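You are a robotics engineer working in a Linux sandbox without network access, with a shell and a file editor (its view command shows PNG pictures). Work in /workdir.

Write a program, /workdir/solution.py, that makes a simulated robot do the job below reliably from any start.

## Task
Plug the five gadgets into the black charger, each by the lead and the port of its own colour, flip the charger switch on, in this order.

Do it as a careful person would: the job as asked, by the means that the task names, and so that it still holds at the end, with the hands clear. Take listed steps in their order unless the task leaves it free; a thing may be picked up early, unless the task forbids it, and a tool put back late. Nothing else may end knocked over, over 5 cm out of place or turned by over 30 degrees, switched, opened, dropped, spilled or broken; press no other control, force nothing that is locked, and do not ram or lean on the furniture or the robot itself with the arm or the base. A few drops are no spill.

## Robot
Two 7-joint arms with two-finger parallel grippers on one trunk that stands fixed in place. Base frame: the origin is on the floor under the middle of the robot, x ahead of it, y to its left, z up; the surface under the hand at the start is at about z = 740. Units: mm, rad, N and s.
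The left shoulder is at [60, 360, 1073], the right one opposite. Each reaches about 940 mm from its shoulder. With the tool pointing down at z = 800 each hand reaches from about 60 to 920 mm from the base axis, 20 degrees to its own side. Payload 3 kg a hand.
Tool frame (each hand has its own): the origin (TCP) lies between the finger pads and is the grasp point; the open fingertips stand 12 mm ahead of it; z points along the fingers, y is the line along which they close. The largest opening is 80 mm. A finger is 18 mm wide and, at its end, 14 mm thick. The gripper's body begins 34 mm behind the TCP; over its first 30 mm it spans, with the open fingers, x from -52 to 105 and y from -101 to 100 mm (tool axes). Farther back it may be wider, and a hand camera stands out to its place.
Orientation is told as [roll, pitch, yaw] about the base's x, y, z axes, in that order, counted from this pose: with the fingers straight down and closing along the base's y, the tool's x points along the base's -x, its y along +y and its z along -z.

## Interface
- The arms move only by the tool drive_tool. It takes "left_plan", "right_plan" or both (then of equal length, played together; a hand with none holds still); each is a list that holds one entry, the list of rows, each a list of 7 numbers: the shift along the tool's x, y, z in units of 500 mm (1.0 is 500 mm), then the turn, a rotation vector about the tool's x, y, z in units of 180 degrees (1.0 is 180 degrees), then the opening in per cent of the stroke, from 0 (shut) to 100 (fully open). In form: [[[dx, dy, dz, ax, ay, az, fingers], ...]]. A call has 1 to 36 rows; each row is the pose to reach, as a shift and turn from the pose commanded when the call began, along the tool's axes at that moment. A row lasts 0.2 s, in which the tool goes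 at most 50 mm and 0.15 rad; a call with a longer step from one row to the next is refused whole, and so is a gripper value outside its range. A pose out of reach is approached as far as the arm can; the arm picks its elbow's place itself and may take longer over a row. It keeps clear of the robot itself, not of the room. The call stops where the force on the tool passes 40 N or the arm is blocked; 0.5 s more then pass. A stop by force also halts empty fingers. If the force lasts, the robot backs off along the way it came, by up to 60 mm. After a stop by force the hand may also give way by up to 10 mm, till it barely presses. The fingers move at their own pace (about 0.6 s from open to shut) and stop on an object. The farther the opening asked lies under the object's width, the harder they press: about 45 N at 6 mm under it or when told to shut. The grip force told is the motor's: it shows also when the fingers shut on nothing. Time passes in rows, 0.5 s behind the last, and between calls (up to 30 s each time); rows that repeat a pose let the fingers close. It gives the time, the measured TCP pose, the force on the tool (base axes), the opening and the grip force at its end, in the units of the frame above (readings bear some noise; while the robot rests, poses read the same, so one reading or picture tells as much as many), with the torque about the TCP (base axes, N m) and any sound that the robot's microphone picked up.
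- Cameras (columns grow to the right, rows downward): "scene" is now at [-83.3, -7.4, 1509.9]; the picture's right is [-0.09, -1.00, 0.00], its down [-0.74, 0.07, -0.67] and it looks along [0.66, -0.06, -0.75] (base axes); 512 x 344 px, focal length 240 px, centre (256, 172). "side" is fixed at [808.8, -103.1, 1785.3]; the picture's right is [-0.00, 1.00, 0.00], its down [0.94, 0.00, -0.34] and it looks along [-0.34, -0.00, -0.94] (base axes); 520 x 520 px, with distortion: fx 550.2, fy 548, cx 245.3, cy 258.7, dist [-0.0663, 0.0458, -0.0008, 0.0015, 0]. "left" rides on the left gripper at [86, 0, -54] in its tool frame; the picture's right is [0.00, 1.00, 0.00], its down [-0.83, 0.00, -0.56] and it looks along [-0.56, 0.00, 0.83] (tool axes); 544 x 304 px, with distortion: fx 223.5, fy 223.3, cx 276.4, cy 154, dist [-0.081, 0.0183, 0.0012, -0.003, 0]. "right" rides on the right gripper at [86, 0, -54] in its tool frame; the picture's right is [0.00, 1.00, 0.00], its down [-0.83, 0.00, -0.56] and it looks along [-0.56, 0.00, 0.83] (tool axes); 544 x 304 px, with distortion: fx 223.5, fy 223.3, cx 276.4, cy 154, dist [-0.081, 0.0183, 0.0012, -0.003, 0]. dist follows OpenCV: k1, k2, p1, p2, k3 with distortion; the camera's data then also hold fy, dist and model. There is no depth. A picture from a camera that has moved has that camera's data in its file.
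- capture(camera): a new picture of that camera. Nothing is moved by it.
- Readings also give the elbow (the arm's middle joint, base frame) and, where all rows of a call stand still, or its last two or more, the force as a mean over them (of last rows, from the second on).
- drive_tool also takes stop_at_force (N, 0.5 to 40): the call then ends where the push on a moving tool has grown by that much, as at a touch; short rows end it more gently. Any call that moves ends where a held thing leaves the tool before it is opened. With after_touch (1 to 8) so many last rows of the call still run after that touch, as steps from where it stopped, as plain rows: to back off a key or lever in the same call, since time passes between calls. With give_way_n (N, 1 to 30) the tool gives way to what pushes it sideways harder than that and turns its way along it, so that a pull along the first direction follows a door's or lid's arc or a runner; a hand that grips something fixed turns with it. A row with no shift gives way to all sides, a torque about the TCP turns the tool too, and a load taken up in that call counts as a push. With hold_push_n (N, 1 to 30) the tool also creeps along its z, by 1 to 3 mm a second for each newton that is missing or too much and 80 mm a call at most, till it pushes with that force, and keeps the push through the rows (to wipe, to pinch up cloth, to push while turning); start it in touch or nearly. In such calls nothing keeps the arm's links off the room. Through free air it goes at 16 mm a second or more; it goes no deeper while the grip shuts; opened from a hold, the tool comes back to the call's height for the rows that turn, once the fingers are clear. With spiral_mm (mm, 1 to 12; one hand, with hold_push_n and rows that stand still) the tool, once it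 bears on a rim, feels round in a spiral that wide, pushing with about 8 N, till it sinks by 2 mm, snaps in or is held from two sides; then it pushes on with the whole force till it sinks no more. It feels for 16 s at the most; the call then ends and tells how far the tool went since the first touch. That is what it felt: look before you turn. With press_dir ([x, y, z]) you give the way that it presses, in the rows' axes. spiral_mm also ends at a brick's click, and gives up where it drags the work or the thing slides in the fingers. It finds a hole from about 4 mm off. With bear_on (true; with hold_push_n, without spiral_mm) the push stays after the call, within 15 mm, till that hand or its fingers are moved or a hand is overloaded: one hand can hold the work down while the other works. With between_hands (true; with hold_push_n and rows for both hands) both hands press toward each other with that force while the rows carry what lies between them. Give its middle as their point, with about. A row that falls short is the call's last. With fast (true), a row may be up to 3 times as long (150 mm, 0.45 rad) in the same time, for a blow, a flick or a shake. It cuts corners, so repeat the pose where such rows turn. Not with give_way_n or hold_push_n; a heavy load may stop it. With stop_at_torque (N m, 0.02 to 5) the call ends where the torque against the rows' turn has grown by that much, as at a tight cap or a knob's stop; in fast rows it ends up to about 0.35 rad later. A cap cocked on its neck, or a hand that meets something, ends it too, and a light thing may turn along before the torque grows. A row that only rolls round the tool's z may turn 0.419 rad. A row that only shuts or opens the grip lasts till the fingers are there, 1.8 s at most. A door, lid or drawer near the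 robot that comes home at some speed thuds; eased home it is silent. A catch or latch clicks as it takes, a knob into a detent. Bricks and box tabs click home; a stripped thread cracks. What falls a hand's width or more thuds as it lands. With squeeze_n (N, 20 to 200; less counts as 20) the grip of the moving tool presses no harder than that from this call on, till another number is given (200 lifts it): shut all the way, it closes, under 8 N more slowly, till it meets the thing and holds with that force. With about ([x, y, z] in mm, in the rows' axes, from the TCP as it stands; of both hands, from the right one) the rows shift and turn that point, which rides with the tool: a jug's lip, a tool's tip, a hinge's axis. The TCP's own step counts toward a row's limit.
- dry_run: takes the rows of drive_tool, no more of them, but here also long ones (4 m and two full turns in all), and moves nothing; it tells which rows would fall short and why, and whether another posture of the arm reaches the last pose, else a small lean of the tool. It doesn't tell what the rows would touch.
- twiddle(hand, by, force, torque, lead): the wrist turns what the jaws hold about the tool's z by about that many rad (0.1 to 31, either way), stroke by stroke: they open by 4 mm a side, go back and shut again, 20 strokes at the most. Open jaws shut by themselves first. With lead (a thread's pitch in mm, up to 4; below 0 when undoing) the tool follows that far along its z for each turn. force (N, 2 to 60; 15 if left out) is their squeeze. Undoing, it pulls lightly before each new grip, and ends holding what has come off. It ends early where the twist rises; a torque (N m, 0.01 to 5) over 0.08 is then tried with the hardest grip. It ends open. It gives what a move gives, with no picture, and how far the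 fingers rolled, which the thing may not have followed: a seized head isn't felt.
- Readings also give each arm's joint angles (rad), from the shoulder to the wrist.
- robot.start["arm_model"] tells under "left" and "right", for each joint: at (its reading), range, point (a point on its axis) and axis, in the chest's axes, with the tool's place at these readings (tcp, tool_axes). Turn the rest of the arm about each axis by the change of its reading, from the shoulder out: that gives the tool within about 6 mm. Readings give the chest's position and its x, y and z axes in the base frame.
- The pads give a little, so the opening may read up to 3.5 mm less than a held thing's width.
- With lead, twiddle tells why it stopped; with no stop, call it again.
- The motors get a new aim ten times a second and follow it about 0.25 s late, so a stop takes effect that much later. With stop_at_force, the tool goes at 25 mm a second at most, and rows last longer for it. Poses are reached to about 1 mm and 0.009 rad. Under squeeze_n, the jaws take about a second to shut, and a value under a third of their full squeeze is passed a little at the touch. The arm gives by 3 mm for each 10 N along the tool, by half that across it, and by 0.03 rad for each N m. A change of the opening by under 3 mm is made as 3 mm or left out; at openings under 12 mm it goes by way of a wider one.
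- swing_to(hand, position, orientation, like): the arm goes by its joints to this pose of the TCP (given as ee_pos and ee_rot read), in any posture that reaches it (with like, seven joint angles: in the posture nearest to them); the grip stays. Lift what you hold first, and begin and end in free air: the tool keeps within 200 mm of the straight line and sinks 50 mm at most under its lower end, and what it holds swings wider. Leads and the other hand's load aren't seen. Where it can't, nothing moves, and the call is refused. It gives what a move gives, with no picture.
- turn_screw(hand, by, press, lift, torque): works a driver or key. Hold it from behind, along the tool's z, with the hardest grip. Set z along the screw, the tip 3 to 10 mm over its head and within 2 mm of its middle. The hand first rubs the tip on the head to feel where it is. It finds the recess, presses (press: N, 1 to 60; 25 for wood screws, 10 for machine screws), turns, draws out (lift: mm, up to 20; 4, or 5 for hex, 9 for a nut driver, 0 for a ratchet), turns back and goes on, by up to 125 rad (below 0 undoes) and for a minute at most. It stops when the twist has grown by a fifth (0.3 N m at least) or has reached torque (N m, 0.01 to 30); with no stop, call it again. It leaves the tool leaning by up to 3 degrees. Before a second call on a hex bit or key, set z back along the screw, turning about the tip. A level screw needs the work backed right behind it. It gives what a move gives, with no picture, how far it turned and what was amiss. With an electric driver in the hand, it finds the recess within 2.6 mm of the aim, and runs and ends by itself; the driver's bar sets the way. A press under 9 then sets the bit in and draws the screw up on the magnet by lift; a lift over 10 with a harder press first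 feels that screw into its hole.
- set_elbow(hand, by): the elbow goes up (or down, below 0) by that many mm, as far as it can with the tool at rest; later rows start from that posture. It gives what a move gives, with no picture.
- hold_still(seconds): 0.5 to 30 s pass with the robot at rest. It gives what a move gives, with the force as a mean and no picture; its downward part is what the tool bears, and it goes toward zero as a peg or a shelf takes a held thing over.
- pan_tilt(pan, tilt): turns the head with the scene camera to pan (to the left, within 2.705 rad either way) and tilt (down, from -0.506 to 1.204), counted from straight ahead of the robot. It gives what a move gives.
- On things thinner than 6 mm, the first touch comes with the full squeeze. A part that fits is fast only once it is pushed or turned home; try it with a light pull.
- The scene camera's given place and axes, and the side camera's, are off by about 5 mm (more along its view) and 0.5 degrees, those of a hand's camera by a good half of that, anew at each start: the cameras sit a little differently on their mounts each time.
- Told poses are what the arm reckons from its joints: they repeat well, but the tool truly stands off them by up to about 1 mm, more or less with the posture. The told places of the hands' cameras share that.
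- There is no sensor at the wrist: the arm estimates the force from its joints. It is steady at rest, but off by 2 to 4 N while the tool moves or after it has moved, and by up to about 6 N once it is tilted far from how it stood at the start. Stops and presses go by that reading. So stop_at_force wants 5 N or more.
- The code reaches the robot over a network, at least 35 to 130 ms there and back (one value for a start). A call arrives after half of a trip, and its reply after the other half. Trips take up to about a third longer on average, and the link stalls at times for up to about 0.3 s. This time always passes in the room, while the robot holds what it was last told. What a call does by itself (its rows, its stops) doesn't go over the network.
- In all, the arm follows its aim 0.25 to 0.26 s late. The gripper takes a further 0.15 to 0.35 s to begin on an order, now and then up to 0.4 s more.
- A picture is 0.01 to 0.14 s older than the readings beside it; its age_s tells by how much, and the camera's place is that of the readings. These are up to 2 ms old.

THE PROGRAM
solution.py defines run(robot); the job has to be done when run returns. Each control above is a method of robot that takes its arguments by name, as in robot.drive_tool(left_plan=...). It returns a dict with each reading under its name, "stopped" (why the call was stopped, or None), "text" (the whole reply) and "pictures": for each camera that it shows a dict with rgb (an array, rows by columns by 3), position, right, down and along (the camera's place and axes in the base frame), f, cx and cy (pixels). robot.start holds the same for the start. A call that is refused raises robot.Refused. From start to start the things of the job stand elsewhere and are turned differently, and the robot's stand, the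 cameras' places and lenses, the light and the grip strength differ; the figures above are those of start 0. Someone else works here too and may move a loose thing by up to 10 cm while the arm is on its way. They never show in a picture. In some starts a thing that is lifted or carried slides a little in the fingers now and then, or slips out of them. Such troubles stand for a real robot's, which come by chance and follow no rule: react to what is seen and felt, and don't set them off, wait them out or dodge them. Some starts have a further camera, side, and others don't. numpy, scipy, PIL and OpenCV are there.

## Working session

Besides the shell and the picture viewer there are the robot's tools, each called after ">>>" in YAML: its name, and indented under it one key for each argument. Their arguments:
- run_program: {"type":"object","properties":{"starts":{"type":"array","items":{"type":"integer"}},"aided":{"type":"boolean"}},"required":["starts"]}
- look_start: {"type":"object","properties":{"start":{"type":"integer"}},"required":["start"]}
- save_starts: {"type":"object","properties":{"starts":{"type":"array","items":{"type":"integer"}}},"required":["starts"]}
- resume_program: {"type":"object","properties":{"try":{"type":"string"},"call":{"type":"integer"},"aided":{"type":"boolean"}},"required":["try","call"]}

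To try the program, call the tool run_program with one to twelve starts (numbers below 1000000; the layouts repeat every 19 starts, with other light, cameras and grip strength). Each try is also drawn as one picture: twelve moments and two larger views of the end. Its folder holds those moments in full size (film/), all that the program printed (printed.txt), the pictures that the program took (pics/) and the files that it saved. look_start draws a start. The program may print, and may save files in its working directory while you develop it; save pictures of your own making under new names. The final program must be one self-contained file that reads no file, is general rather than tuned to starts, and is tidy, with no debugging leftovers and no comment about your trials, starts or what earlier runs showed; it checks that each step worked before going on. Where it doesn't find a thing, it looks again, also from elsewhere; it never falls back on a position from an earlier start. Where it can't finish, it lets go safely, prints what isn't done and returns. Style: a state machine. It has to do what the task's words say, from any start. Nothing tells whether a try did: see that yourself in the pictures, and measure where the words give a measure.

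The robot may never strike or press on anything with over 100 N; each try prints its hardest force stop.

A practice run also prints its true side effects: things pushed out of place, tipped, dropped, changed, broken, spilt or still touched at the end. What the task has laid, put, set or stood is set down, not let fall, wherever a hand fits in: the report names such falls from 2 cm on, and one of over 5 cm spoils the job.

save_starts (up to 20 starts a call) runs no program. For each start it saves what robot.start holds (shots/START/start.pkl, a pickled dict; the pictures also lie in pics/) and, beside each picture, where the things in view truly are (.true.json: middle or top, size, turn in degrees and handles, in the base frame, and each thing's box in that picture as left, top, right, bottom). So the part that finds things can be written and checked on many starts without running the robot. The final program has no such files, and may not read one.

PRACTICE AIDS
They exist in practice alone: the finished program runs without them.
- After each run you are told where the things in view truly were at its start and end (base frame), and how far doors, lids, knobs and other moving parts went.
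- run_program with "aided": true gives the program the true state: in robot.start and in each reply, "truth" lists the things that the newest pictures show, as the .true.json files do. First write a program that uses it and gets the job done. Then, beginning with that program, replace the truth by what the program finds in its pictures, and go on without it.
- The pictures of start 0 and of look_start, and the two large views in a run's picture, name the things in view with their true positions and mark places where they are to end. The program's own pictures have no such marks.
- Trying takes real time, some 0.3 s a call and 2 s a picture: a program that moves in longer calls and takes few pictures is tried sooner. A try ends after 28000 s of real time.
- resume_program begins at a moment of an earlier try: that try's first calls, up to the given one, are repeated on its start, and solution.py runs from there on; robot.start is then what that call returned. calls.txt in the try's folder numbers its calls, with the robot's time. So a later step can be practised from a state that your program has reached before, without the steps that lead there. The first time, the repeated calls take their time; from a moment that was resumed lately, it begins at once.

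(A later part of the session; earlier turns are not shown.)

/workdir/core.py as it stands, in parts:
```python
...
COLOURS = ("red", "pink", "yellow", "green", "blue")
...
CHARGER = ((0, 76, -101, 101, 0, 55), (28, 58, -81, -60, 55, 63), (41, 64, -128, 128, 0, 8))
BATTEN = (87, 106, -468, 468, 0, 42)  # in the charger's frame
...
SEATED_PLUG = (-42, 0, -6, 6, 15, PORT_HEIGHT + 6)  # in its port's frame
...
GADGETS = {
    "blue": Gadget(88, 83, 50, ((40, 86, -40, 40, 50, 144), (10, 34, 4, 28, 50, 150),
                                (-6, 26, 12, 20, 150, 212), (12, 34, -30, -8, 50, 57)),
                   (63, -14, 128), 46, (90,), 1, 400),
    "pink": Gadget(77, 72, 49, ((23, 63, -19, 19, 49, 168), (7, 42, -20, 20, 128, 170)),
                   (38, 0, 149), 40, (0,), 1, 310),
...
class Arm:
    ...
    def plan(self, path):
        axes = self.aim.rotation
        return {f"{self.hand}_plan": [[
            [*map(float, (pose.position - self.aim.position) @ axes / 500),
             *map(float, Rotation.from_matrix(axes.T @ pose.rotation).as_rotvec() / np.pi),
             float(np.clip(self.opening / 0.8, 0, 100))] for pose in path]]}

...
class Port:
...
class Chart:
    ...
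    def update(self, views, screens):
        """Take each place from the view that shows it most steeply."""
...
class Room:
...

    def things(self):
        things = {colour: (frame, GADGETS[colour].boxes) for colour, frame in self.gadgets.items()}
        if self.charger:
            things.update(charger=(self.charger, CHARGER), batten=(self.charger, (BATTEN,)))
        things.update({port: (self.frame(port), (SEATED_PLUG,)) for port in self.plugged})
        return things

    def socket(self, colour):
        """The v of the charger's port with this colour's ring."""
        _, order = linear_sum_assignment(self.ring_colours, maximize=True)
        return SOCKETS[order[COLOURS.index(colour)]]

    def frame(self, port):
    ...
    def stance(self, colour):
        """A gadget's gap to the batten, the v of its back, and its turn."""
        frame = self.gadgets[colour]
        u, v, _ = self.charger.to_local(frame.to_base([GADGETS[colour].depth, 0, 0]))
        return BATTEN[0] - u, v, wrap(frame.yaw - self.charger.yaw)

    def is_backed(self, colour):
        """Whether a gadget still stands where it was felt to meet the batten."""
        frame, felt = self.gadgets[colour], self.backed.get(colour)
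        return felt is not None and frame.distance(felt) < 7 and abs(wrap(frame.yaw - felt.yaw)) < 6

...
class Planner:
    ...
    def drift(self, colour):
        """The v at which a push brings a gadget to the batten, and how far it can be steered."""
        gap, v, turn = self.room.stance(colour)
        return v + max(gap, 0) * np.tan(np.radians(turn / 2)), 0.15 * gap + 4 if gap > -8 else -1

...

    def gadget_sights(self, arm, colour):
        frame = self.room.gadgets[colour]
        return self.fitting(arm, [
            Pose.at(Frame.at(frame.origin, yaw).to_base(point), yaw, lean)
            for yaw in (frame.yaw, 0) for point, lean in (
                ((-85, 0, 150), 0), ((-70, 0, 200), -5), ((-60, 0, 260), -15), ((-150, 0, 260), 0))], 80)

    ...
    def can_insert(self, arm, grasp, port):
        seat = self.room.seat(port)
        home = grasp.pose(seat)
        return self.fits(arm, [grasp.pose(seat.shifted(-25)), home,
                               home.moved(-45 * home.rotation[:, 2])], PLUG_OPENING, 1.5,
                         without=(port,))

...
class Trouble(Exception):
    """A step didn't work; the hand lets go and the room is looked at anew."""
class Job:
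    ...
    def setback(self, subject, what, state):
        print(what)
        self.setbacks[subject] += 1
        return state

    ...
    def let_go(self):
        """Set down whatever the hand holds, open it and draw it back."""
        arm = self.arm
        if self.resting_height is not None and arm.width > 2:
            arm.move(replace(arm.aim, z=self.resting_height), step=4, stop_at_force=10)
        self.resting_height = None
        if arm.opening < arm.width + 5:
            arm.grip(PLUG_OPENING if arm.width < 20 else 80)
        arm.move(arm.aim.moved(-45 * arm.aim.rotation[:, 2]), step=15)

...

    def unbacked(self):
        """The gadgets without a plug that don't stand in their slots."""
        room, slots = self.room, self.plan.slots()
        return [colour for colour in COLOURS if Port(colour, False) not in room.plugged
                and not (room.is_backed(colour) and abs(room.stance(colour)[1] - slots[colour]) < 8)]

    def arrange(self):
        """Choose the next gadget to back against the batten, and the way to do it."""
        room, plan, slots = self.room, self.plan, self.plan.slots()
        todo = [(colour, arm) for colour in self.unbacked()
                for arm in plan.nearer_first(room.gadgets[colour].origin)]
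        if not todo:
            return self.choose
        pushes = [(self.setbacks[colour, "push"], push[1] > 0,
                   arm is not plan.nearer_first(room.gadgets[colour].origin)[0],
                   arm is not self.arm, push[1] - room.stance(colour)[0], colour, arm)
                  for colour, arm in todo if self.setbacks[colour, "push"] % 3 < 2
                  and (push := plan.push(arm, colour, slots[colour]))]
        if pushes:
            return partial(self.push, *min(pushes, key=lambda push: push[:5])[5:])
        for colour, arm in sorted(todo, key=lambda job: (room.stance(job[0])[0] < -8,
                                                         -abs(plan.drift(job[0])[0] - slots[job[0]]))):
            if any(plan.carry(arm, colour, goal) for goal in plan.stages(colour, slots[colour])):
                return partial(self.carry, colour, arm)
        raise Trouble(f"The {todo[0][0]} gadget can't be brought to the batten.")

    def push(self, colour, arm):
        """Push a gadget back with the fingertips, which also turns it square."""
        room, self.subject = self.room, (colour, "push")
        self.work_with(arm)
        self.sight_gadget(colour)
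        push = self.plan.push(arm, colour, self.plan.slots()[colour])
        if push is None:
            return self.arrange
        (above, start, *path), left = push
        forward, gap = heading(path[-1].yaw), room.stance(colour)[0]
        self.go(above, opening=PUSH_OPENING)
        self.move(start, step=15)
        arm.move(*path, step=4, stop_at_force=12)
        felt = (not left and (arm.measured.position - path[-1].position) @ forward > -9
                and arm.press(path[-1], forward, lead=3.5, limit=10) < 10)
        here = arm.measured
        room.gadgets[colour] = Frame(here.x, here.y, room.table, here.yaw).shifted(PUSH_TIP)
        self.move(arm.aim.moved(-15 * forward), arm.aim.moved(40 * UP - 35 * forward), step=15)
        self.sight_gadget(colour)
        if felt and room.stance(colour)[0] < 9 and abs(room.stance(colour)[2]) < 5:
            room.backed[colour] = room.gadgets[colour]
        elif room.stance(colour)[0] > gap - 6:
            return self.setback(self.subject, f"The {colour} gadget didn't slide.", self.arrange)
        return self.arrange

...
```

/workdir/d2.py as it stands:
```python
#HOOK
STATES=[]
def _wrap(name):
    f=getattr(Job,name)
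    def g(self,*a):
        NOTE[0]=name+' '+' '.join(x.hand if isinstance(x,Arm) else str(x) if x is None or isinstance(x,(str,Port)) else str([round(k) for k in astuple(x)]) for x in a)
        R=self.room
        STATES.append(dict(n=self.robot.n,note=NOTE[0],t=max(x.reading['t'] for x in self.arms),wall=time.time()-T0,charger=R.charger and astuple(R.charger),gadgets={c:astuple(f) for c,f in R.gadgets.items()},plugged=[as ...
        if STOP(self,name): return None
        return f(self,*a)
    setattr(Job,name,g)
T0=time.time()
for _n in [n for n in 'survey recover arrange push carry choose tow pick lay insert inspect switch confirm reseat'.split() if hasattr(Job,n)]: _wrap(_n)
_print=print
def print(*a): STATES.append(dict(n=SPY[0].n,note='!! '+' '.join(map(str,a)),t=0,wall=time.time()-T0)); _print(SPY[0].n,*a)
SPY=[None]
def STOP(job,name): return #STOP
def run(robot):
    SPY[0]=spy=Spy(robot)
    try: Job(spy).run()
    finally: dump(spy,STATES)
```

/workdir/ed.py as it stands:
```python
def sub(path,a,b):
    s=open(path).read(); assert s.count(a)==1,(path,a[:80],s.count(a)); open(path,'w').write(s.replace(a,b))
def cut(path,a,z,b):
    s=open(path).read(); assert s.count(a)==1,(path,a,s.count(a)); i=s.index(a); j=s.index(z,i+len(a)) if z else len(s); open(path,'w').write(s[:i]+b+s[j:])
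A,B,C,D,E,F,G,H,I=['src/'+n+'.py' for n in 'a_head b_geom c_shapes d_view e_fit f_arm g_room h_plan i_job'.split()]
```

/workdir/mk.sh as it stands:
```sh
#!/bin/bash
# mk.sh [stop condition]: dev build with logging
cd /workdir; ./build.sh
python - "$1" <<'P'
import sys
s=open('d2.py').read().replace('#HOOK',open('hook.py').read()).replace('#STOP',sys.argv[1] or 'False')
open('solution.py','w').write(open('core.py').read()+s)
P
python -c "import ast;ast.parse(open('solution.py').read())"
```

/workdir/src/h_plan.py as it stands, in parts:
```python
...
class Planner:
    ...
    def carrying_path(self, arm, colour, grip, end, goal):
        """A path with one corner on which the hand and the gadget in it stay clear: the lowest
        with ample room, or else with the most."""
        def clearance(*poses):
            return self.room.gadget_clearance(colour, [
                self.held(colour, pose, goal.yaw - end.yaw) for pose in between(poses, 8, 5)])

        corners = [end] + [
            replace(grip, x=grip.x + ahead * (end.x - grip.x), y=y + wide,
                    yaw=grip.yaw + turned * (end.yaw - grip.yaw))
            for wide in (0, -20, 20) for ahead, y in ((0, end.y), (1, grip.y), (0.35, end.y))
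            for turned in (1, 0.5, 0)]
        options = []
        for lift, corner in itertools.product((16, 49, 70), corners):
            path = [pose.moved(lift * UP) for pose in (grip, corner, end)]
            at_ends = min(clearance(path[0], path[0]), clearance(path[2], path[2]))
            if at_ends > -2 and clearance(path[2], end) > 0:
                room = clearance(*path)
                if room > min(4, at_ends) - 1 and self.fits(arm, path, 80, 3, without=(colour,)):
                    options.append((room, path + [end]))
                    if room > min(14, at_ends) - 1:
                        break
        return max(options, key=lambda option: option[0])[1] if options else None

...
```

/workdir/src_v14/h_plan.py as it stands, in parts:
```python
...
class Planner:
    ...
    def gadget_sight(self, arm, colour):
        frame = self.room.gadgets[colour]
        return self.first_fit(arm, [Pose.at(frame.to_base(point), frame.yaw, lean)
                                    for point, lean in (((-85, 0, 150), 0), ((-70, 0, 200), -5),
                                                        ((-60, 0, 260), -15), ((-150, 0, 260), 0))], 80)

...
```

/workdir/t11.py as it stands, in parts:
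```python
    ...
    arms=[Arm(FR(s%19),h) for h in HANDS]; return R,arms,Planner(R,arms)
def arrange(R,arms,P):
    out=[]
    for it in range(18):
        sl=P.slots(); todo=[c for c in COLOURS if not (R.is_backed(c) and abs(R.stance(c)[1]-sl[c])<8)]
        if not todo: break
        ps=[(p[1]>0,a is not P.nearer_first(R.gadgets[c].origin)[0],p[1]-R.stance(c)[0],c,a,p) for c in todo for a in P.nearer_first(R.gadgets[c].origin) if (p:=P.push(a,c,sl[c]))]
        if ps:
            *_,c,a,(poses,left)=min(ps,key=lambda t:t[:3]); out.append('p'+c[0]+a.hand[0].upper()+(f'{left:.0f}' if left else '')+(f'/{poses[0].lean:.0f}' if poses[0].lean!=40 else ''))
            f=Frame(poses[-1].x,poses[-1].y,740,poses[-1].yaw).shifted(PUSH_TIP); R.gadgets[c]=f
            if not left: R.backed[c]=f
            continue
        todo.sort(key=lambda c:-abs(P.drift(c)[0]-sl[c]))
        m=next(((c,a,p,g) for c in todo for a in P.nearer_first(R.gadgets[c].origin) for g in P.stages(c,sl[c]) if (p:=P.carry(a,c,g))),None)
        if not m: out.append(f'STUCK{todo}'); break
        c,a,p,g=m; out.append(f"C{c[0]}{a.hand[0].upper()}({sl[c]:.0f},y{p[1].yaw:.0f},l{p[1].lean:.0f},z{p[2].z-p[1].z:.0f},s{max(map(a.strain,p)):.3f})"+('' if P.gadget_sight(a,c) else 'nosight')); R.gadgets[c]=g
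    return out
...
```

```bash
cd /workdir; cat > e3.py <<'E'
from ed import *
cut(G,'    def things(self','    def socket','''    def things(self):
        """For each thing its frame and its boxes, the plugs in it included."""
        things = {colour: (frame, GADGETS[colour].boxes) for colour, frame in self.gadgets.items()}
        if self.charger:
            things.update(charger=(self.charger, CHARGER), batten=(self.charger, (BATTEN,)))
        for port in self.plugged:
            name, v = ("charger", self.socket(port.colour)) if port.on_charger else (port.colour, 0)
            frame, boxes = things[name]
            things[name] = frame, boxes + (tuple(np.add(SEATED_PLUG, (0, 0, v, v, 0, 0))),)
        return things

''')
sub(H,'''PLUG_OPENING, 1.5,
                         without=(port,))''','PLUG_OPENING, 1.5)')
sub(I,'''        if self.resting_height is not None and arm.width > 2:''','''        if self.resting_height is not None and arm.width > 0.5:''')
sub(I,'if arm.opening < arm.width + 5:','if arm.opening == 0:')
cut(I,'    def unbacked(self','    def arrange','''    def unbacked(self):
        """The gadgets that don't stand in their slots. One with its plug in only has to keep out
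        of the way."""
        room, slots = self.room, self.plan.slots()

        def in_place(colour):
            gap, v, turn = room.stance(colour)
            if Port(colour, False) in room.plugged:
                return gap < 15 and abs(turn) < 10 or self.setbacks[colour, "arrange"]
            return room.is_backed(colour) and abs(v - slots[colour]) < 8

        return [colour for colour in COLOURS if not in_place(colour)]

''')
sub(I,'''        raise Trouble(f"The {todo[0][0]} gadget can't be brought to the batten.")''','''        colour = todo[0][0]
        return self.setback((colour, "arrange"), f"The {colour} gadget can't be brought to the batten.",
                            self.survey)''')
sub(I,'''        if push is None:
''','''        if push is None or colour not in self.unbacked():
''')
sub('t11.py',"todo.sort(key=lambda c:-abs(P.drift(c)[0]-sl[c]))","todo.sort(key=lambda c:(R.stance(c)[0]<-8,-abs(P.drift(c)[0]-sl[c])))")
sub('t11.py',"gadget_sight(","gadget_sights(")
E
python e3.py && ./mk.sh "" && timeout 570 python t11.py
```

```text
0 0.1 pgR pbL prR ppL pyR [312, 190, -175, -274, -417] []
1 0.1 pbL prR ppL pgR CyR(-180,y-95,l0,z16,s0.974) pyR [303, 181, -180, -269, -420] []
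2 0.2 pbL prR ppL pyR8 pgR pyR [306, 180, -195, -291, -416] []
3 0.6 prR pgR ppL12 pbL ppL CyR(-187,y78,l28,z16,s0.990) CyR(-187,y-90,l0,z70,s0.956) pyR [285, 178, -187, -282, -399] []
4 0.1 ppL pbL prR CyR(-183,y-83,l0,z16,s0.938) pgR pyR [288, 182, -183, -275, -390] []
5 0.1 ppL prR pbL CyR(-186,y-75,l0,z16,s0.937) pgR pyR [314, 206, -186, -281, -402] []
6 0.1 ppL pgR pbL prR pyR [290, 181, -174, -308, -407] []
7 0.9 ppL pbL CyR(-180,y-78,l0,z16,s0.939) pgR pyR CrR(-375,y32,l40,z70,s0.984) prR [283, 170, -180, -269, -375] []
8 0.2 pgR pbL ppL pyR prR [324, 192, -177, -281, -421] []
9 0.2 pbL ppL pgR16 pyR pgR prR [282, 166, -172, -284, -414] []
10 0.2 pbL ppL pgR4 pyR prR pgR [313, 198, -184, -289, -406] []
11 0.2 prR ppL pyR pbL pgR [274, 176, -185, -293, -424] []
12 0.1 prR ppL pgR pbL pyR [308, 166, -172, -276, -392] []
13 0.2 ppL pbL pyR36 pgR20 pyR prR pgR [328, 166, -188, -295, -391] []
14 0.2 pbL ppL pgR prR CyR(-180,y-78,l0,z16,s0.938) pyR [295, 213, -180, -270, -397] []
15 0.2 ppL pbL pgR24 prR CyR(-177,y-55,l0,z16,s0.938) pgR pyR [272, 187, -177, -263, -416] []
16 0.3 pbL ppL pyR20 pgR4 prR pyR pgR [292, 181, -172, -298, -399] []
17 0.2 prR pgR ppL pbL pyR [286, 184, -172, -316, -424] []
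18 0.1 pgR ppL prR pyR pbL [299, 200, -173, -272, -438] []
```

```bash
cd /workdir; sed -i 's/itertools.product((16, 49, 70), corners)/itertools.product((16, 56, 70), corners)/' src/h_plan.py && ./mk.sh "" && python t11.py 3 7
```

```text
3 0.4 prR pgR ppL12 pbL ppL CyR(-187,y78,l28,z16,s0.990) CyR(-187,y-90,l0,z56,s0.954) pyR [285, 178, -187, -282, -399] []
7 0.4 ppL pbL CyR(-180,y-78,l0,z16,s0.939) pgR pyR CrR(-375,y32,l40,z56,s0.993) prR [283, 170, -180, -269, -375] []
```

>>> run_program:
  starts: [209,210,211,212,213,214,215,216,217,218]

```text
start 209: the program ran to its end; ended at 1898 s after 1620 calls; force stops 0; side effects: none; picture: runs/015_start209/film.png
truly, at the start (base frame, mm): green lead middle [464.0, 207.0, 742.0]; green plug middle [389.0, 91.0, 746.0], turned -114.0 degrees; green plug middle [427.0, 74.0, 746.0], turned -141.0 degrees; red lead middle [559.0, 144.0, 743.0]; red plug middle [475.0, 4.0, 746.0], turned 163.0 degrees; red plug middle [510.0, -11.0, 746.0], turned -156.0 degrees; yellow lead middle [592.0, 23.0, 744.0]; yellow plug middle [591.0, -109.0, 746.0], turned -167.0 degrees; yellow plug middle [632.0, -106.0, 746.0], turned 178.0 degrees; blue lead middle [436.0, -293.0, 742.0]; blue plug middle [430.0, -145.0, 746.0], turned 44.0 degrees; blue plug middle [472.0, -150.0, 746.0], turned 70.0 degrees; pink lead middle [519.0, -335.0, 742.0]; pink plug middle [512.0, -212.0, 746.0], turned 58.0 degrees; pink plug middle [554.0, -216.0, 746.0], turned 52.0 degrees; charger switch middle [707.0, -120.0, 797.0], turned to -9.0 degrees (shut -9.0, open 9.0)
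truly, at the end (base frame, mm): green lead middle [464.0, 207.0, 742.0]; green plug middle [389.0, 91.0, 746.0], turned -114.0 degrees; green plug middle [427.0, 74.0, 746.0], turned -141.0 degrees; red lead middle [535.0, -246.0, 751.0]; red plug middle [650.0, -88.0, 768.0], turned 176.0 degrees; red plug middle [522.0, -418.0, 769.0], turned 26.0 degrees; yellow lead middle [542.0, -138.0, 761.0]; yellow plug middle [666.0, -224.0, 768.0], turned -174.0 degrees; yellow plug middle [650.0, -12.0, 768.0], turned 162.0 degrees; blue lead middle [426.0, -308.0, 742.0]; blue plug middle [400.0, -150.0, 746.0], turned -58.0 degrees; blue plug middle [510.0, -186.0, 746.0], turned 42.0 degrees; pink lead middle [539.0, 69.0, 750.0]; pink plug middle [660.0, 134.0, 768.0], turned -139.0 degrees; pink plug middle [650.0, 26.0, 768.0], turned -150.0 degrees; charger switch middle [707.0, -120.0, 797.0], turned to -9.0 degrees (shut -9.0, open 9.0)
truly, parts that move: charger switch turns from -9 (shut) to 9 (open) degrees: -9 at the start, -9 to -9 on the way, -9 at the end
104 A gadget isn't where it was.
404 The fingers have no room at the red plug.
531 The plug doesn't go into the red gadget.
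541 The red plug isn't where it was.
591 The right hand has no free path.
679 The ring of the red gadget isn't where it was.
757 The ring of the red gadget isn't where it was.
846 The ring of the red gadget isn't where it was.
924 The ring of the red gadget isn't where it was.
996 A red plug is hard to get at.
1032 The right hand has no free path.
1086 A red plug is hard to get at.
1114 A red plug is hard to get at.
1150 The right hand has no free path.
1195 A red plug is hard to get at.
1223 A red plug is hard to get at.
1259 The ring of the red gadget isn't where it was.
1339 The ring of the red gadget isn't where it was.
1401 No red plug shows.
1429 No red plug shows.
1465 The ring of the red gadget isn't where it was.
1534 The ring of the red gadget isn't where it was.
1614 The ring of the red gadget isn't where it was.
1620 Not done: the red gadget has no plug in it; the green port of the charger has no plug in it; the green gadget has no plug in it; the blue port of the charger has no plug in it; the blue gadget has no plug in it; the charger isn't switched on.

start 210: the program ran to its end; ended at 2274 s after 1749 calls; force stops 5, the hardest at 41 N; side effects: none; picture: runs/015_start210/film.png
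truly, at the start (base frame, mm): green lead middle [412.0, 244.0, 742.0]; green plug middle [353.0, 119.0, 746.0], turned -107.0 degrees; green plug middle [393.0, 107.0, 746.0], turned -134.0 degrees; red lead middle [506.0, 321.0, 742.0]; red plug middle [465.0, 176.0, 746.0], turned -112.0 degrees; red plug middle [501.0, 156.0, 746.0], turned -164.0 degrees; yellow lead middle [549.0, 181.0, 742.0]; yellow plug middle [544.0, 45.0, 746.0], turned 83.0 degrees; yellow plug middle [581.0, 64.0, 746.0], turned -100.0 degrees; blue lead middle [494.0, -105.0, 746.0]; blue plug middle [440.0, 30.0, 746.0], turned -64.0 degrees; blue plug middle [481.0, 40.0, 746.0], turned 115.0 degrees; pink lead middle [455.0, -154.0, 742.0]; pink plug middle [485.0, -34.0, 746.0], turned -100.0 degrees; pink plug middle [523.0, -51.0, 746.0], turned 159.0 degrees; charger switch middle [707.0, -20.0, 797.0], turned to -9.0 degrees (shut -9.0, open 9.0)
truly, at the end (base frame, mm): green lead middle [424.0, -59.0, 738.0]; green plug middle [301.0, -65.0, 592.0], turned -116.0 degrees; green plug middle [645.0, -27.0, 769.0], turned 33.0 degrees; red lead middle [527.0, -185.0, 748.0]; red plug middle [655.0, -372.0, 768.0], turned -133.0 degrees; red plug middle [649.0, 11.0, 768.0], turned 98.0 degrees; yellow lead middle [558.0, -41.0, 756.0]; yellow plug middle [633.0, -92.0, 747.0], turned 145.0 degrees; yellow plug middle [658.0, -130.0, 768.0], turned -158.0 degrees; blue lead middle [564.0, 208.0, 755.0]; blue plug middle [650.0, 50.0, 768.0], turned -155.0 degrees; blue plug middle [648.0, 347.0, 768.0], turned -92.0 degrees; pink lead middle [552.0, 173.0, 752.0]; pink plug middle [650.0, 126.0, 768.0], turned -128.0 degrees; pink plug middle [660.0, 251.0, 768.0],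 turned 148.0 degrees; charger switch middle [707.0, -20.0, 797.0], turned to -9.0 degrees (shut -9.0, open 9.0)
truly, parts that move: charger switch turns from -9 (shut) to 9 (open) degrees: -9 at the start, -9 to -9 on the way, -9 at the end
366 The fingers didn't get the red plug alone.
401 The fingers have no room at the blue plug.
423 A gadget isn't where it was.
558 The plug doesn't go into the green port of the charger.
607 The right hand was stopped on its way.
669 The fingers didn't get the green plug alone.
839 A green plug is hard to get at.
859 A gadget isn't where it was.
1099 The left hand was stopped on its way.
1163 The green plug won't lie free.
1273 There is no plug in the green port of the charger.
1288 A green plug is hard to get at.
1358 The plug doesn't go into the green port of the charger.
1383 The right hand was stopped on its way.
1499 No green plug shows.
1531 No green plug shows.
1557 No green plug shows.
1587 No green plug shows.
1613 No green plug shows.
1639 No green plug shows.
1660 A gadget isn't where it was.
1718 No green plug shows.
1747 No green plug shows.
1749 Not done: the green gadget has no plug in it; the charger isn't switched on.

start 211: the program ran to its end; ended at 1134 s after 936 calls; force stops 2, the hardest at 40 N; side effects: none; picture: runs/015_start211/film.png
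truly, at the start (base frame, mm): green lead middle [545.0, 197.0, 742.0]; green plug middle [448.0, 98.0, 746.0], turned -125.0 degrees; green plug middle [482.0, 73.0, 746.0], turned -152.0 degrees; red lead middle [630.0, 50.0, 743.0]; red plug middle [554.0, -87.0, 746.0], turned -97.0 degrees; red plug middle [593.0, -101.0, 746.0], turned -109.0 degrees; yellow lead middle [627.0, 140.0, 742.0]; yellow plug middle [597.0, 13.0, 746.0], turned -143.0 degrees; yellow plug middle [638.0, 6.0, 746.0], turned 147.0 degrees; blue lead middle [465.0, -385.0, 742.0]; blue plug middle [454.0, -237.0, 746.0], turned 46.0 degrees; blue plug middle [496.0, -240.0, 746.0], turned 73.0 degrees; pink lead middle [550.0, -296.0, 742.0]; pink plug middle [523.0, -176.0, 746.0], turned 68.0 degrees; pink plug middle [565.0, -174.0, 746.0], turned 62.0 degrees; charger switch middle [757.0, -170.0, 797.0], turned to -9.0 degrees (shut -9.0, open 9.0)
truly, at the end (base frame, mm): green lead middle [598.0, -278.0, 760.0]; green plug middle [710.0, -388.0, 767.0], turned -165.0 degrees; green plug middle [699.0, -176.0, 767.0], turned -162.0 degrees; red lead middle [608.0, -280.0, 750.0]; red plug middle [706.0, -516.0, 768.0], turned -136.0 degrees; red plug middle [700.0, -138.0, 768.0], turned 146.0 degrees; yellow lead middle [594.0, -191.0, 750.0]; yellow plug middle [716.0, -290.0, 768.0], turned 172.0 degrees; yellow plug middle [698.0, -62.0, 768.0], turned 133.0 degrees; blue lead middle [582.0, 21.0, 750.0]; blue plug middle [697.0, 197.0, 767.0], turned 162.0 degrees; blue plug middle [700.0, -100.0, 768.0], turned -133.0 degrees; pink lead middle [628.0, -37.0, 756.0]; pink plug middle [710.0, 79.0, 768.0], turned -90.0 degrees; pink plug middle [700.0, -24.0, 768.0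], turned 178.0 degrees; charger switch middle [758.0, -170.0, 797.0], turned to 9.0 degrees (shut -9.0, open 9.0)
truly, parts that move: charger switch turns from -9 (shut) to 9 (open) degrees: -9 at the start, -9 to 9 on the way, 9 at the end
332 The fingers didn't get the red plug alone.
385 The right hand was stopped on its way.
431 There is no room for the hand.
774 The left hand has no free path.
936 All is plugged in and on.

start 212: the program ran to its end; ended at 1419 s after 1096 calls; force stops 1, the hardest at 47 N; side effects: none; picture: runs/015_start212/film.png
truly, at the start (base frame, mm): green lead middle [420.0, 155.0, 742.0]; green plug middle [375.0, 24.0, 746.0], turned -100.0 degrees; green plug middle [417.0, 17.0, 746.0], turned -127.0 degrees; red lead middle [512.0, 284.0, 742.0]; red plug middle [450.0, 133.0, 746.0], turned -150.0 degrees; red plug middle [491.0, 122.0, 746.0], turned -91.0 degrees; yellow lead middle [585.0, 206.0, 742.0]; yellow plug middle [579.0, 76.0, 746.0], turned -120.0 degrees; yellow plug middle [621.0, 75.0, 746.0], turned 164.0 degrees; blue lead middle [405.0, -236.0, 742.0]; blue plug middle [438.0, -91.0, 746.0], turned 29.0 degrees; blue plug middle [477.0, -107.0, 746.0], turned 55.0 degrees; pink lead middle [557.0, -171.0, 742.0]; pink plug middle [562.0, -48.0, 746.0], turned 53.0 degrees; pink plug middle [603.0, -57.0, 746.0], turned 47.0 degrees; charger switch middle [707.0, -70.0, 797.0], turned to -9.0 degrees (shut -9.0, open 9.0)
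truly, at the end (base frame, mm): green lead middle [323.0, 79.0, 738.0]; green plug middle [368.0, -74.0, 746.0], turned -150.0 degrees; green plug middle [413.0, 5.0, 746.0], turned 142.0 degrees; red lead middle [426.0, 144.0, 743.0]; red plug middle [411.0, -62.0, 746.0], turned -118.0 degrees; red plug middle [507.0, 65.0, 746.0], turned 144.0 degrees; yellow lead middle [538.0, -41.0, 746.0]; yellow plug middle [648.0, 37.0, 768.0], turned 138.0 degrees; yellow plug middle [630.0, 29.0, 746.0], turned 46.0 degrees; blue lead middle [561.0, 84.0, 752.0]; blue plug middle [647.0, 287.0, 768.0], turned -155.0 degrees; blue plug middle [648.0, -1.0, 768.0], turned -108.0 degrees; pink lead middle [561.0, 68.0, 751.0]; pink plug middle [640.0, 71.0, 746.0], turned -106.0 degrees; pink plug middle [660.0, 176.0, 768.0], turned -170.0 degrees; charger switch middle [707.0, -70.0, 797.0], turned to -9.0 degrees (shut -9.0, open 9.0)
truly, parts that move: charger switch turns from -9 (shut) to 9 (open) degrees: -9 at the start, -9 to -9 on the way, -9 at the end
326 The fingers have no room at the yellow plug.
374 The left hand was stopped on its way.
377 The left hand was stopped on its way.
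381 it found no way there; nothing moved
451 The fingers didn't get the green plug alone.
483 The fingers have no room at the red plug.
576 The right hand has no free path.
714 A yellow plug is hard to get at.
734 A yellow plug is hard to get at.
763 A yellow plug is hard to get at.
783 A yellow plug is hard to get at.
812 A yellow plug is hard to get at.
845 The fingers didn't get the yellow plug alone.
874 A yellow plug is hard to get at.
894 A yellow plug is hard to get at.
926 The yellow plug isn't where it was.
935 The yellow plug isn't where it was.
950 A yellow plug is hard to get at.
981 No yellow plug shows.
1010 A yellow plug is hard to get at.
1041 A yellow plug is hard to get at.
1072 A yellow plug is hard to get at.
1094 A yellow plug is hard to get at.
1096 Not done: the red port of the charger has no plug in it; the red gadget has no plug in it; the yellow gadget has no plug in it; the green port of the charger has no plug in it; the green gadget has no plug in it; the charger isn't switched on.

start 213: the program ran to its end; ended at 1576 s after 1219 calls; force stops 0; side effects: none; picture: runs/015_start213/film.png
truly, at the start (base frame, mm): green lead middle [292.0, 130.0, 742.0]; green plug middle [317.0, -6.0, 746.0], turned -164.0 degrees; green plug middle [356.0, 7.0, 746.0], turned -158.0 degrees; red lead middle [486.0, 325.0, 742.0]; red plug middle [485.0, 162.0, 746.0], turned 114.0 degrees; red plug middle [527.0, 167.0, 746.0], turned -69.0 degrees; yellow lead middle [455.0, 173.0, 743.0]; yellow plug middle [483.0, 44.0, 746.0], turned -60.0 degrees; yellow plug middle [521.0, 60.0, 746.0], turned 48.0 degrees; blue lead middle [438.0, -251.0, 742.0]; blue plug middle [385.0, -112.0, 746.0], turned 63.0 degrees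; blue plug middle [426.0, -103.0, 746.0], turned 89.0 degrees; pink lead middle [520.0, -165.0, 742.0]; pink plug middle [540.0, -43.0, 746.0], turned 46.0 degrees; pink plug middle [580.0, -57.0, 746.0], turned 40.0 degrees; charger switch middle [657.0, -70.0, 797.0], turned to -9.0 degrees (shut -9.0, open 9.0)
truly, at the end (base frame, mm): green lead middle [478.0, -174.0, 752.0]; green plug middle [610.0, -274.0, 768.0], turned -167.0 degrees; green plug middle [600.0, -76.0, 768.0], turned -143.0 degrees; red lead middle [498.0, -208.0, 750.0]; red plug middle [599.0, -38.0, 768.0], turned 164.0 degrees; red plug middle [606.0, -388.0, 768.0], turned 109.0 degrees; yellow lead middle [491.0, -50.0, 749.0]; yellow plug middle [616.0, -171.0, 768.0], turned -167.0 degrees; yellow plug middle [600.0, 38.0, 768.0], turned 151.0 degrees; blue lead middle [495.0, 140.0, 752.0]; blue plug middle [600.0, 0.0, 768.0], turned 140.0 degrees; blue plug middle [598.0, 287.0, 768.0], turned -52.0 degrees; pink lead middle [502.0, 145.0, 751.0]; pink plug middle [600.0, 76.0, 768.0], turned -104.0 degrees; pink plug middle [610.0, 182.0, 768.0], turned -8.0 degrees; charger switch middle [657.0, -70.0, 797.0], turned to 9.0 degrees (shut -9.0, open 9.0)
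truly, parts that move: charger switch turns from -9 (shut) to 9 (open) degrees: -9 at the start, -9 to 9 on the way, 9 at the end
258 The red plug isn't where it was.
277 The red plug isn't where it was.
283 A red plug is hard to get at.
371 The fingers didn't get the pink plug alone.
409 The fingers didn't get the pink plug alone.
429 A pink plug is hard to get at.
528 No pink plug shows.
572 The right hand has no free path.
629 A pink plug is hard to get at.
805 The plug doesn't go into the blue port of the charger.
966 The fingers have no room at the green plug.
984 The fingers have no room at the green plug.
1009 A green plug is hard to get at.
1078 The right hand has no free path.
1219 All is plugged in and on.

start 214: the program ran to its end; ended at 1580 s after 1318 calls; force stops 2, the hardest at 40 N; side effects: none; picture: runs/015_start214/film.png
truly, at the start (base frame, mm): green lead middle [409.0, 245.0, 742.0]; green plug middle [359.0, 116.0, 746.0], turned 80.0 degrees; green plug middle [400.0, 107.0, 746.0], turned -128.0 degrees; red lead middle [414.0, 160.0, 744.0]; red plug middle [430.0, 1.0, 746.0], turned -159.0 degrees; red plug middle [470.0, 11.0, 746.0], turned -99.0 degrees; yellow lead middle [517.0, 142.0, 742.0]; yellow plug middle [519.0, 9.0, 746.0], turned -100.0 degrees; yellow plug middle [561.0, 16.0, 746.0], turned -107.0 degrees; blue lead middle [384.0, -229.0, 742.0]; blue plug middle [422.0, -86.0, 746.0], turned 27.0 degrees; blue plug middle [461.0, -102.0, 746.0], turned 54.0 degrees; pink lead middle [584.0, -221.0, 742.0]; pink plug middle [508.0, -123.0, 746.0], turned 93.0 degrees; pink plug middle [545.0, -104.0, 746.0], turned 87.0 degrees; charger switch middle [707.0, -70.0, 797.0], turned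 to -9.0 degrees (shut -9.0, open 9.0)
truly, at the end (base frame, mm): green lead middle [608.0, 139.0, 755.0]; green plug middle [603.0, -26.0, 769.0], turned -95.0 degrees; green plug middle [527.0, 78.0, 746.0], turned -121.0 degrees; red lead middle [551.0, -149.0, 755.0]; red plug middle [655.0, -401.0, 768.0], turned -91.0 degrees; red plug middle [591.0, 18.0, 748.0], turned -49.0 degrees; yellow lead middle [583.0, -37.0, 752.0]; yellow plug middle [659.0, -197.0, 768.0], turned -92.0 degrees; yellow plug middle [649.0, 37.0, 768.0], turned -177.0 degrees; blue lead middle [572.0, 132.0, 761.0]; blue plug middle [650.0, 0.0, 767.0], turned -171.0 degrees; blue plug middle [642.0, 308.0, 770.0], turned -3.0 degrees; pink lead middle [577.0, 96.0, 753.0]; pink plug middle [659.0, 200.0, 768.0], turned 151.0 degrees; pink plug middle [649.0, 76.0, 767.0], turned 170.0 degrees; charger switch middle [707.0, -70.0, 797.0], turned to -9.0 degrees (shut -9.0, open 9.0)
truly, parts that move: charger switch turns from -9 (shut) to 9 (open) degrees: -9 at the start, -9 to -9 on the way, -9 at the end
87 The yellow gadget met something on its way.
103 The yellow gadget met something on its way.
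288 No pink plug shows.
468 The fingers have no room at the blue plug.
485 A gadget isn't where it was.
532 The fingers have no room at the blue plug.
554 A blue plug is hard to get at.
867 There is no plug in the red port of the charger.
872 The right hand was stopped on its way.
910 The right hand was stopped on its way.
967 The green gadget can't be brought to the batten.
1002 A gadget isn't where it was.
1036 A gadget isn't where it was.
1096 There is no place to lay the red plug.
1109 The left hand has no free path.
1169 There is no place to lay the red plug.
1191 A red plug is hard to get at.
1196 The left hand has no free path.
1231 A red plug is hard to get at.
1238 The left hand has no free path.
1275 A gadget isn't where it was.
1309 A red plug is hard to get at.
1316 The left hand has no free path.
1318 Not done: the red port of the charger has no plug in it; the charger isn't switched on.

start 215: the program ran to its end; ended at 1221 s after 1025 calls; force stops 0; side effects: none; picture: runs/015_start215/film.png
truly, at the start (base frame, mm): green lead middle [429.0, 340.0, 740.0]; green plug middle [472.0, 209.0, 746.0], turned -133.0 degrees; green plug middle [509.0, 228.0, 746.0], turned -153.0 degrees; red lead middle [614.0, 235.0, 743.0]; red plug middle [522.0, 99.0, 746.0], turned 142.0 degrees; red plug middle [560.0, 82.0, 746.0], turned -176.0 degrees; yellow lead middle [671.0, 230.0, 743.0]; yellow plug middle [637.0, 102.0, 746.0], turned -27.0 degrees; yellow plug middle [677.0, 96.0, 746.0], turned 33.0 degrees; blue lead middle [573.0, -141.0, 743.0]; blue plug middle [517.0, -3.0, 746.0], turned -163.0 degrees; blue plug middle [558.0, 7.0, 746.0], turned -168.0 degrees; pink lead middle [634.0, -149.0, 743.0]; pink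 plug middle [633.0, -28.0, 746.0], turned 14.0 degrees; pink plug middle [674.0, -31.0, 746.0], turned -28.0 degrees; charger switch middle [807.0, -20.0, 797.0], turned to -9.0 degrees (shut -9.0, open 9.0)
truly, at the end (base frame, mm): green lead middle [647.0, -165.0, 753.0]; green plug middle [752.0, -349.0, 746.0], turned 177.0 degrees; green plug middle [749.0, -27.0, 769.0], turned 6.0 degrees; red lead middle [623.0, -160.0, 751.0]; red plug middle [756.0, -354.0, 768.0], turned -92.0 degrees; red plug middle [750.0, 12.0, 768.0], turned -121.0 degrees; yellow lead middle [631.0, 67.0, 743.0]; yellow plug middle [613.0, -79.0, 746.0], turned -139.0 degrees; yellow plug middle [735.0, -17.0, 746.0], turned -47.0 degrees; blue lead middle [689.0, -151.0, 742.0]; blue plug middle [550.0, -133.0, 748.0], turned -20.0 degrees; blue plug middle [557.0, -111.0, 749.0], turned -44.0 degrees; pink lead middle [651.0, 27.0, 752.0]; pink plug middle [672.0, 116.0, 767.0], turned -103.0 degrees; pink plug middle [749.0, 125.0, 768.0], turned 152.0 degrees; charger switch middle [807.0, -20.0, 797.0], turned to -9.0 degrees (shut -9.0, open 9.0)
truly, parts that move: charger switch turns from -9 (shut) to 9 (open) degrees: -9 at the start, -9 to -9 on the way, -9 at the end
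30 Gadgets not found: blue.
187 The fingers have no room at the pink plug.
256 The left hand has no free path.
300 There is no room for the hand.
397 The fingers didn't get the yellow plug alone.
420 A gadget isn't where it was.
448 The pink gadget can't be brought to the batten.
505 There is no place to lay the yellow plug.
527 A gadget isn't where it was.
561 A yellow plug is hard to get at.
590 The right hand has no free path.
776 No green plug shows.
808 No green plug shows.
836 No green plug shows.
868 No green plug shows.
896 No green plug shows.
922 No green plug shows.
951 No green plug shows.
981 A green plug is hard to get at.
987 A green plug is hard to get at.
1002 A green plug is hard to get at.
1008 A green plug is hard to get at.
1023 A green plug is hard to get at.
1025 Not done: the yellow port of the charger has no plug in it; the yellow gadget has no plug in it; the green gadget has no plug in it; the blue port of the charger has no plug in it; the blue gadget has no plug in it; the charger isn't switched on.

start 216: the program ran to its end; ended at 1174 s after 915 calls; force stops 0; side effects: none; picture: runs/015_start216/film.png
truly, at the start (base frame, mm): green lead middle [472.0, 127.0, 742.0]; green plug middle [455.0, -10.0, 746.0], turned -88.0 degrees; green plug middle [497.0, -9.0, 746.0], turned -115.0 degrees; red lead middle [545.0, 119.0, 743.0]; red plug middle [548.0, -45.0, 746.0], turned -138.0 degrees; red plug middle [589.0, -38.0, 746.0], turned -88.0 degrees; yellow lead middle [603.0, 78.0, 743.0]; yellow plug middle [670.0, -37.0, 746.0], turned -144.0 degrees; yellow plug middle [702.0, -11.0, 746.0], turned -145.0 degrees; blue lead middle [556.0, -283.0, 744.0]; blue plug middle [488.0, -151.0, 746.0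], turned 22.0 degrees; blue plug middle [528.0, -138.0, 746.0], turned 38.0 degrees; pink lead middle [597.0, -301.0, 743.0]; pink plug middle [596.0, -173.0, 746.0], turned 178.0 degrees; pink plug middle [638.0, -191.0, 746.0], turned -176.0 degrees; charger switch middle [807.0, -120.0, 797.0], turned to -9.0 degrees (shut -9.0, open 9.0)
truly, at the end (base frame, mm): green lead middle [627.0, -229.0, 751.0]; green plug middle [760.0, -321.0, 768.0], turned 157.0 degrees; green plug middle [750.0, -126.0, 768.0], turned 134.0 degrees; red lead middle [662.0, -183.0, 756.0]; red plug middle [749.0, -88.0, 768.0], turned 167.0 degrees; red plug middle [750.0, -401.0, 768.0], turned 123.0 degrees; yellow lead middle [665.0, -75.0, 757.0]; yellow plug middle [758.0, -218.0, 768.0], turned 80.0 degrees; yellow plug middle [750.0, -12.0, 768.0], turned 173.0 degrees; blue lead middle [671.0, 54.0, 760.0]; blue plug middle [747.0, 229.0, 769.0], turned 17.0 degrees; blue plug middle [750.0, -50.0, 768.0], turned -90.0 degrees; pink lead middle [641.0, 52.0, 751.0]; pink plug middle [760.0, 120.0, 768.0], turned -175.0 degrees; pink plug middle [749.0, 26.0, 768.0], turned 177.0 degrees; charger switch middle [807.0, -120.0, 797.0], turned to 9.0 degrees (shut -9.0, open 9.0)
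truly, parts that move: charger switch turns from -9 (shut) to 9 (open) degrees: -9 at the start, -9 to 9 on the way, 9 at the end
414 The fingers have no room at the red plug.
490 The blue plug isn't where it was.
519 The fingers didn't get the blue plug alone.
624 A blue plug is hard to get at.
713 The blue plug isn't where it was.
728 No blue plug shows.
760 A blue plug is hard to get at.
915 All is plugged in and on.

start 217: the program ran to its end; ended at 1199 s after 1011 calls; force stops 0; side effects: charge green lead a on the floor; charge green lead b on the floor; picture: runs/015_start217/film.png
truly, at the start (base frame, mm): green lead middle [458.0, 305.0, 742.0]; green plug middle [445.0, 168.0, 746.0], turned -86.0 degrees; green plug middle [487.0, 170.0, 746.0], turned -113.0 degrees; red lead middle [585.0, 352.0, 742.0]; red plug middle [569.0, 190.0, 746.0], turned -134.0 degrees; red plug middle [611.0, 191.0, 746.0], turned -74.0 degrees; yellow lead middle [695.0, 201.0, 742.0]; yellow plug middle [645.0, 85.0, 746.0], turned -116.0 degrees; yellow plug middle [682.0, 65.0, 746.0], turned 111.0 degrees; blue lead middle [494.0, -87.0, 742.0]; blue plug middle [529.0, 57.0, 746.0], turned 28.0 degrees; blue plug middle [568.0, 41.0, 746.0], turned 55.0 degrees; pink lead middle [689.0, -236.0, 742.0]; pink plug middle [617.0, -141.0, 746.0], turned 111.0 degrees; pink plug middle [651.0, -116.0, 746.0], turned -108.0 degrees; charger switch middle [807.0, -20.0, 797.0], turned to -9.0 degrees (shut -9.0, open 9.0)
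truly, at the end (base frame, mm): green lead middle [279.0, 72.0, 2.0]; green plug middle [455.0, 117.0, 6.0], turned 86.0 degrees; green plug middle [227.0, 224.0, 6.0], turned -83.0 degrees; red lead middle [681.0, -136.0, 762.0]; red plug middle [750.0, 12.0, 768.0], turned -126.0 degrees; red plug middle [756.0, -371.0, 767.0], turned -165.0 degrees; yellow lead middle [648.0, -12.0, 752.0]; yellow plug middle [750.0, 88.0, 768.0], turned 160.0 degrees; yellow plug middle [766.0, -124.0, 768.0], turned -135.0 degrees; blue lead middle [633.0, 178.0, 753.0]; blue plug middle [746.0, 365.0, 768.0], turned -158.0 degrees; blue plug middle [750.0, 50.0, 768.0], turned -139.0 degrees; pink lead middle [657.0, 192.0, 751.0]; pink plug middle [750.0, 126.0, 768.0], turned 133.0 degrees; pink plug middle [760.0, 237.0, 768.0], turned 138.0 degrees; charger switch middle [807.0, -20.0, 797.0], turned to -9.0 degrees (shut -9.0, open 9.0)
truly, parts that move: charger switch turns from -9 (shut) to 9 (open) degrees: -9 at the start, -9 to -9 on the way, -9 at the end
265 There is no room for the hand.
312 The fingers have no room at the pink plug.
500 The fingers have no room at the red plug.
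535 The fingers didn't get the red plug alone.
557 A red plug is hard to get at.
609 The green plug isn't where it was.
747 No green plug shows.
762 No green plug shows.
777 No green plug shows.
792 No green plug shows.
807 No green plug shows.
822 No green plug shows.
837 No green plug shows.
852 No green plug shows.
878 No green plug shows.
893 No green plug shows.
908 No green plug shows.
923 No green plug shows.
938 No green plug shows.
953 No green plug shows.
968 No green plug shows.
983 No green plug shows.
1009 No green plug shows.
1011 Not done: the green port of the charger has no plug in it; the green gadget has no plug in it; the charger isn't switched on.

start 218: the program ran to its end; ended at 990 s after 842 calls; force stops 0; side effects: none; picture: runs/015_start218/film.png
truly, at the start (base frame, mm): green lead middle [531.0, 206.0, 742.0]; green plug middle [449.0, 94.0, 746.0], turned -122.0 degrees; green plug middle [486.0, 75.0, 746.0], turned -118.0 degrees; red lead middle [588.0, 99.0, 743.0]; red plug middle [492.0, -34.0, 746.0], turned 101.0 degrees; red plug middle [531.0, -53.0, 746.0], turned 60.0 degrees; yellow lead middle [546.0, 83.0, 744.0]; yellow plug middle [576.0, -47.0, 747.0], turned -67.0 degrees; yellow plug middle [615.0, -31.0, 746.0], turned 161.0 degrees; blue lead middle [477.0, -427.0, 742.0]; blue plug middle [494.0, -279.0, 746.0], turned 35.0 degrees; blue plug middle [535.0, -290.0, 746.0], turned 62.0 degrees; pink lead middle [660.0, -279.0, 742.0]; pink plug middle [643.0, -160.0, 746.0], turned 81.0 degrees; pink plug middle [685.0, -157.0, 746.0], turned -134.0 degrees; charger switch middle [757.0, -170.0, 797.0], turned to -9.0 degrees (shut -9.0, open 9.0)
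truly, at the end (base frame, mm): green lead middle [571.0, 27.0, 743.0]; green plug middle [441.0, 94.0, 746.0], turned 147.0 degrees; green plug middle [497.0, -73.0, 748.0], turned 154.0 degrees; red lead middle [622.0, -37.0, 746.0]; red plug middle [470.0, -81.0, 746.0], turned -66.0 degrees; red plug middle [489.0, -97.0, 746.0], turned -12.0 degrees; yellow lead middle [591.0, -151.0, 750.0]; yellow plug middle [716.0, -273.0, 768.0], turned -74.0 degrees; yellow plug middle [700.0, -62.0, 768.0], turned -174.0 degrees; blue lead middle [534.0, -29.0, 751.0]; blue plug middle [669.0, 120.0, 769.0], turned 21.0 degrees; blue plug middle [646.0, -82.0, 746.0], turned 52.0 degrees; pink lead middle [662.0, -278.0, 742.0]; pink plug middle [643.0, -160.0, 746.0], turned 61.0 degrees; pink plug middle [694.0, -156.0, 746.0], turned -136.0 degrees; charger switch middle [757.0, -170.0, 797.0], turned to -9.0 degrees (shut -9.0, open 9.0)
truly, parts that move: charger switch turns from -9 (shut) to 9 (open) degrees: -9 at the start, -9 to -9 on the way, -9 at the end
55 The pink gadget didn't slide.
158 The pink gadget met something on its way.
201 The fingers have no room at the pink plug.
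320 The fingers didn't get the pink plug alone.
407 A pink plug is hard to get at.
426 The fingers have no room at the green plug.
447 A gadget isn't where it was.
476 The pink gadget can't be brought to the batten.
504 The pink gadget can't be brought to the batten.
532 The pink gadget can't be brought to the batten.
560 The pink gadget can't be brought to the batten.
588 The pink gadget can't be brought to the batten.
616 The pink gadget can't be brought to the batten.
644 The pink gadget can't be brought to the batten.
672 The pink gadget can't be brought to the batten.
700 The pink gadget can't be brought to the batten.
728 The pink gadget can't be brought to the batten.
756 The pink gadget can't be brought to the batten.
784 The pink gadget can't be brought to the batten.
812 The pink gadget can't be brought to the batten.
840 The pink gadget can't be brought to the batten.
842 Not done: the red port of the charger has no plug in it; the red gadget has no plug in it; the pink port of the charger has no plug in it; the pink gadget has no plug in it; the green port of the charger has no plug in it; the green gadget has no plug in it; the charger isn't switched on.
```

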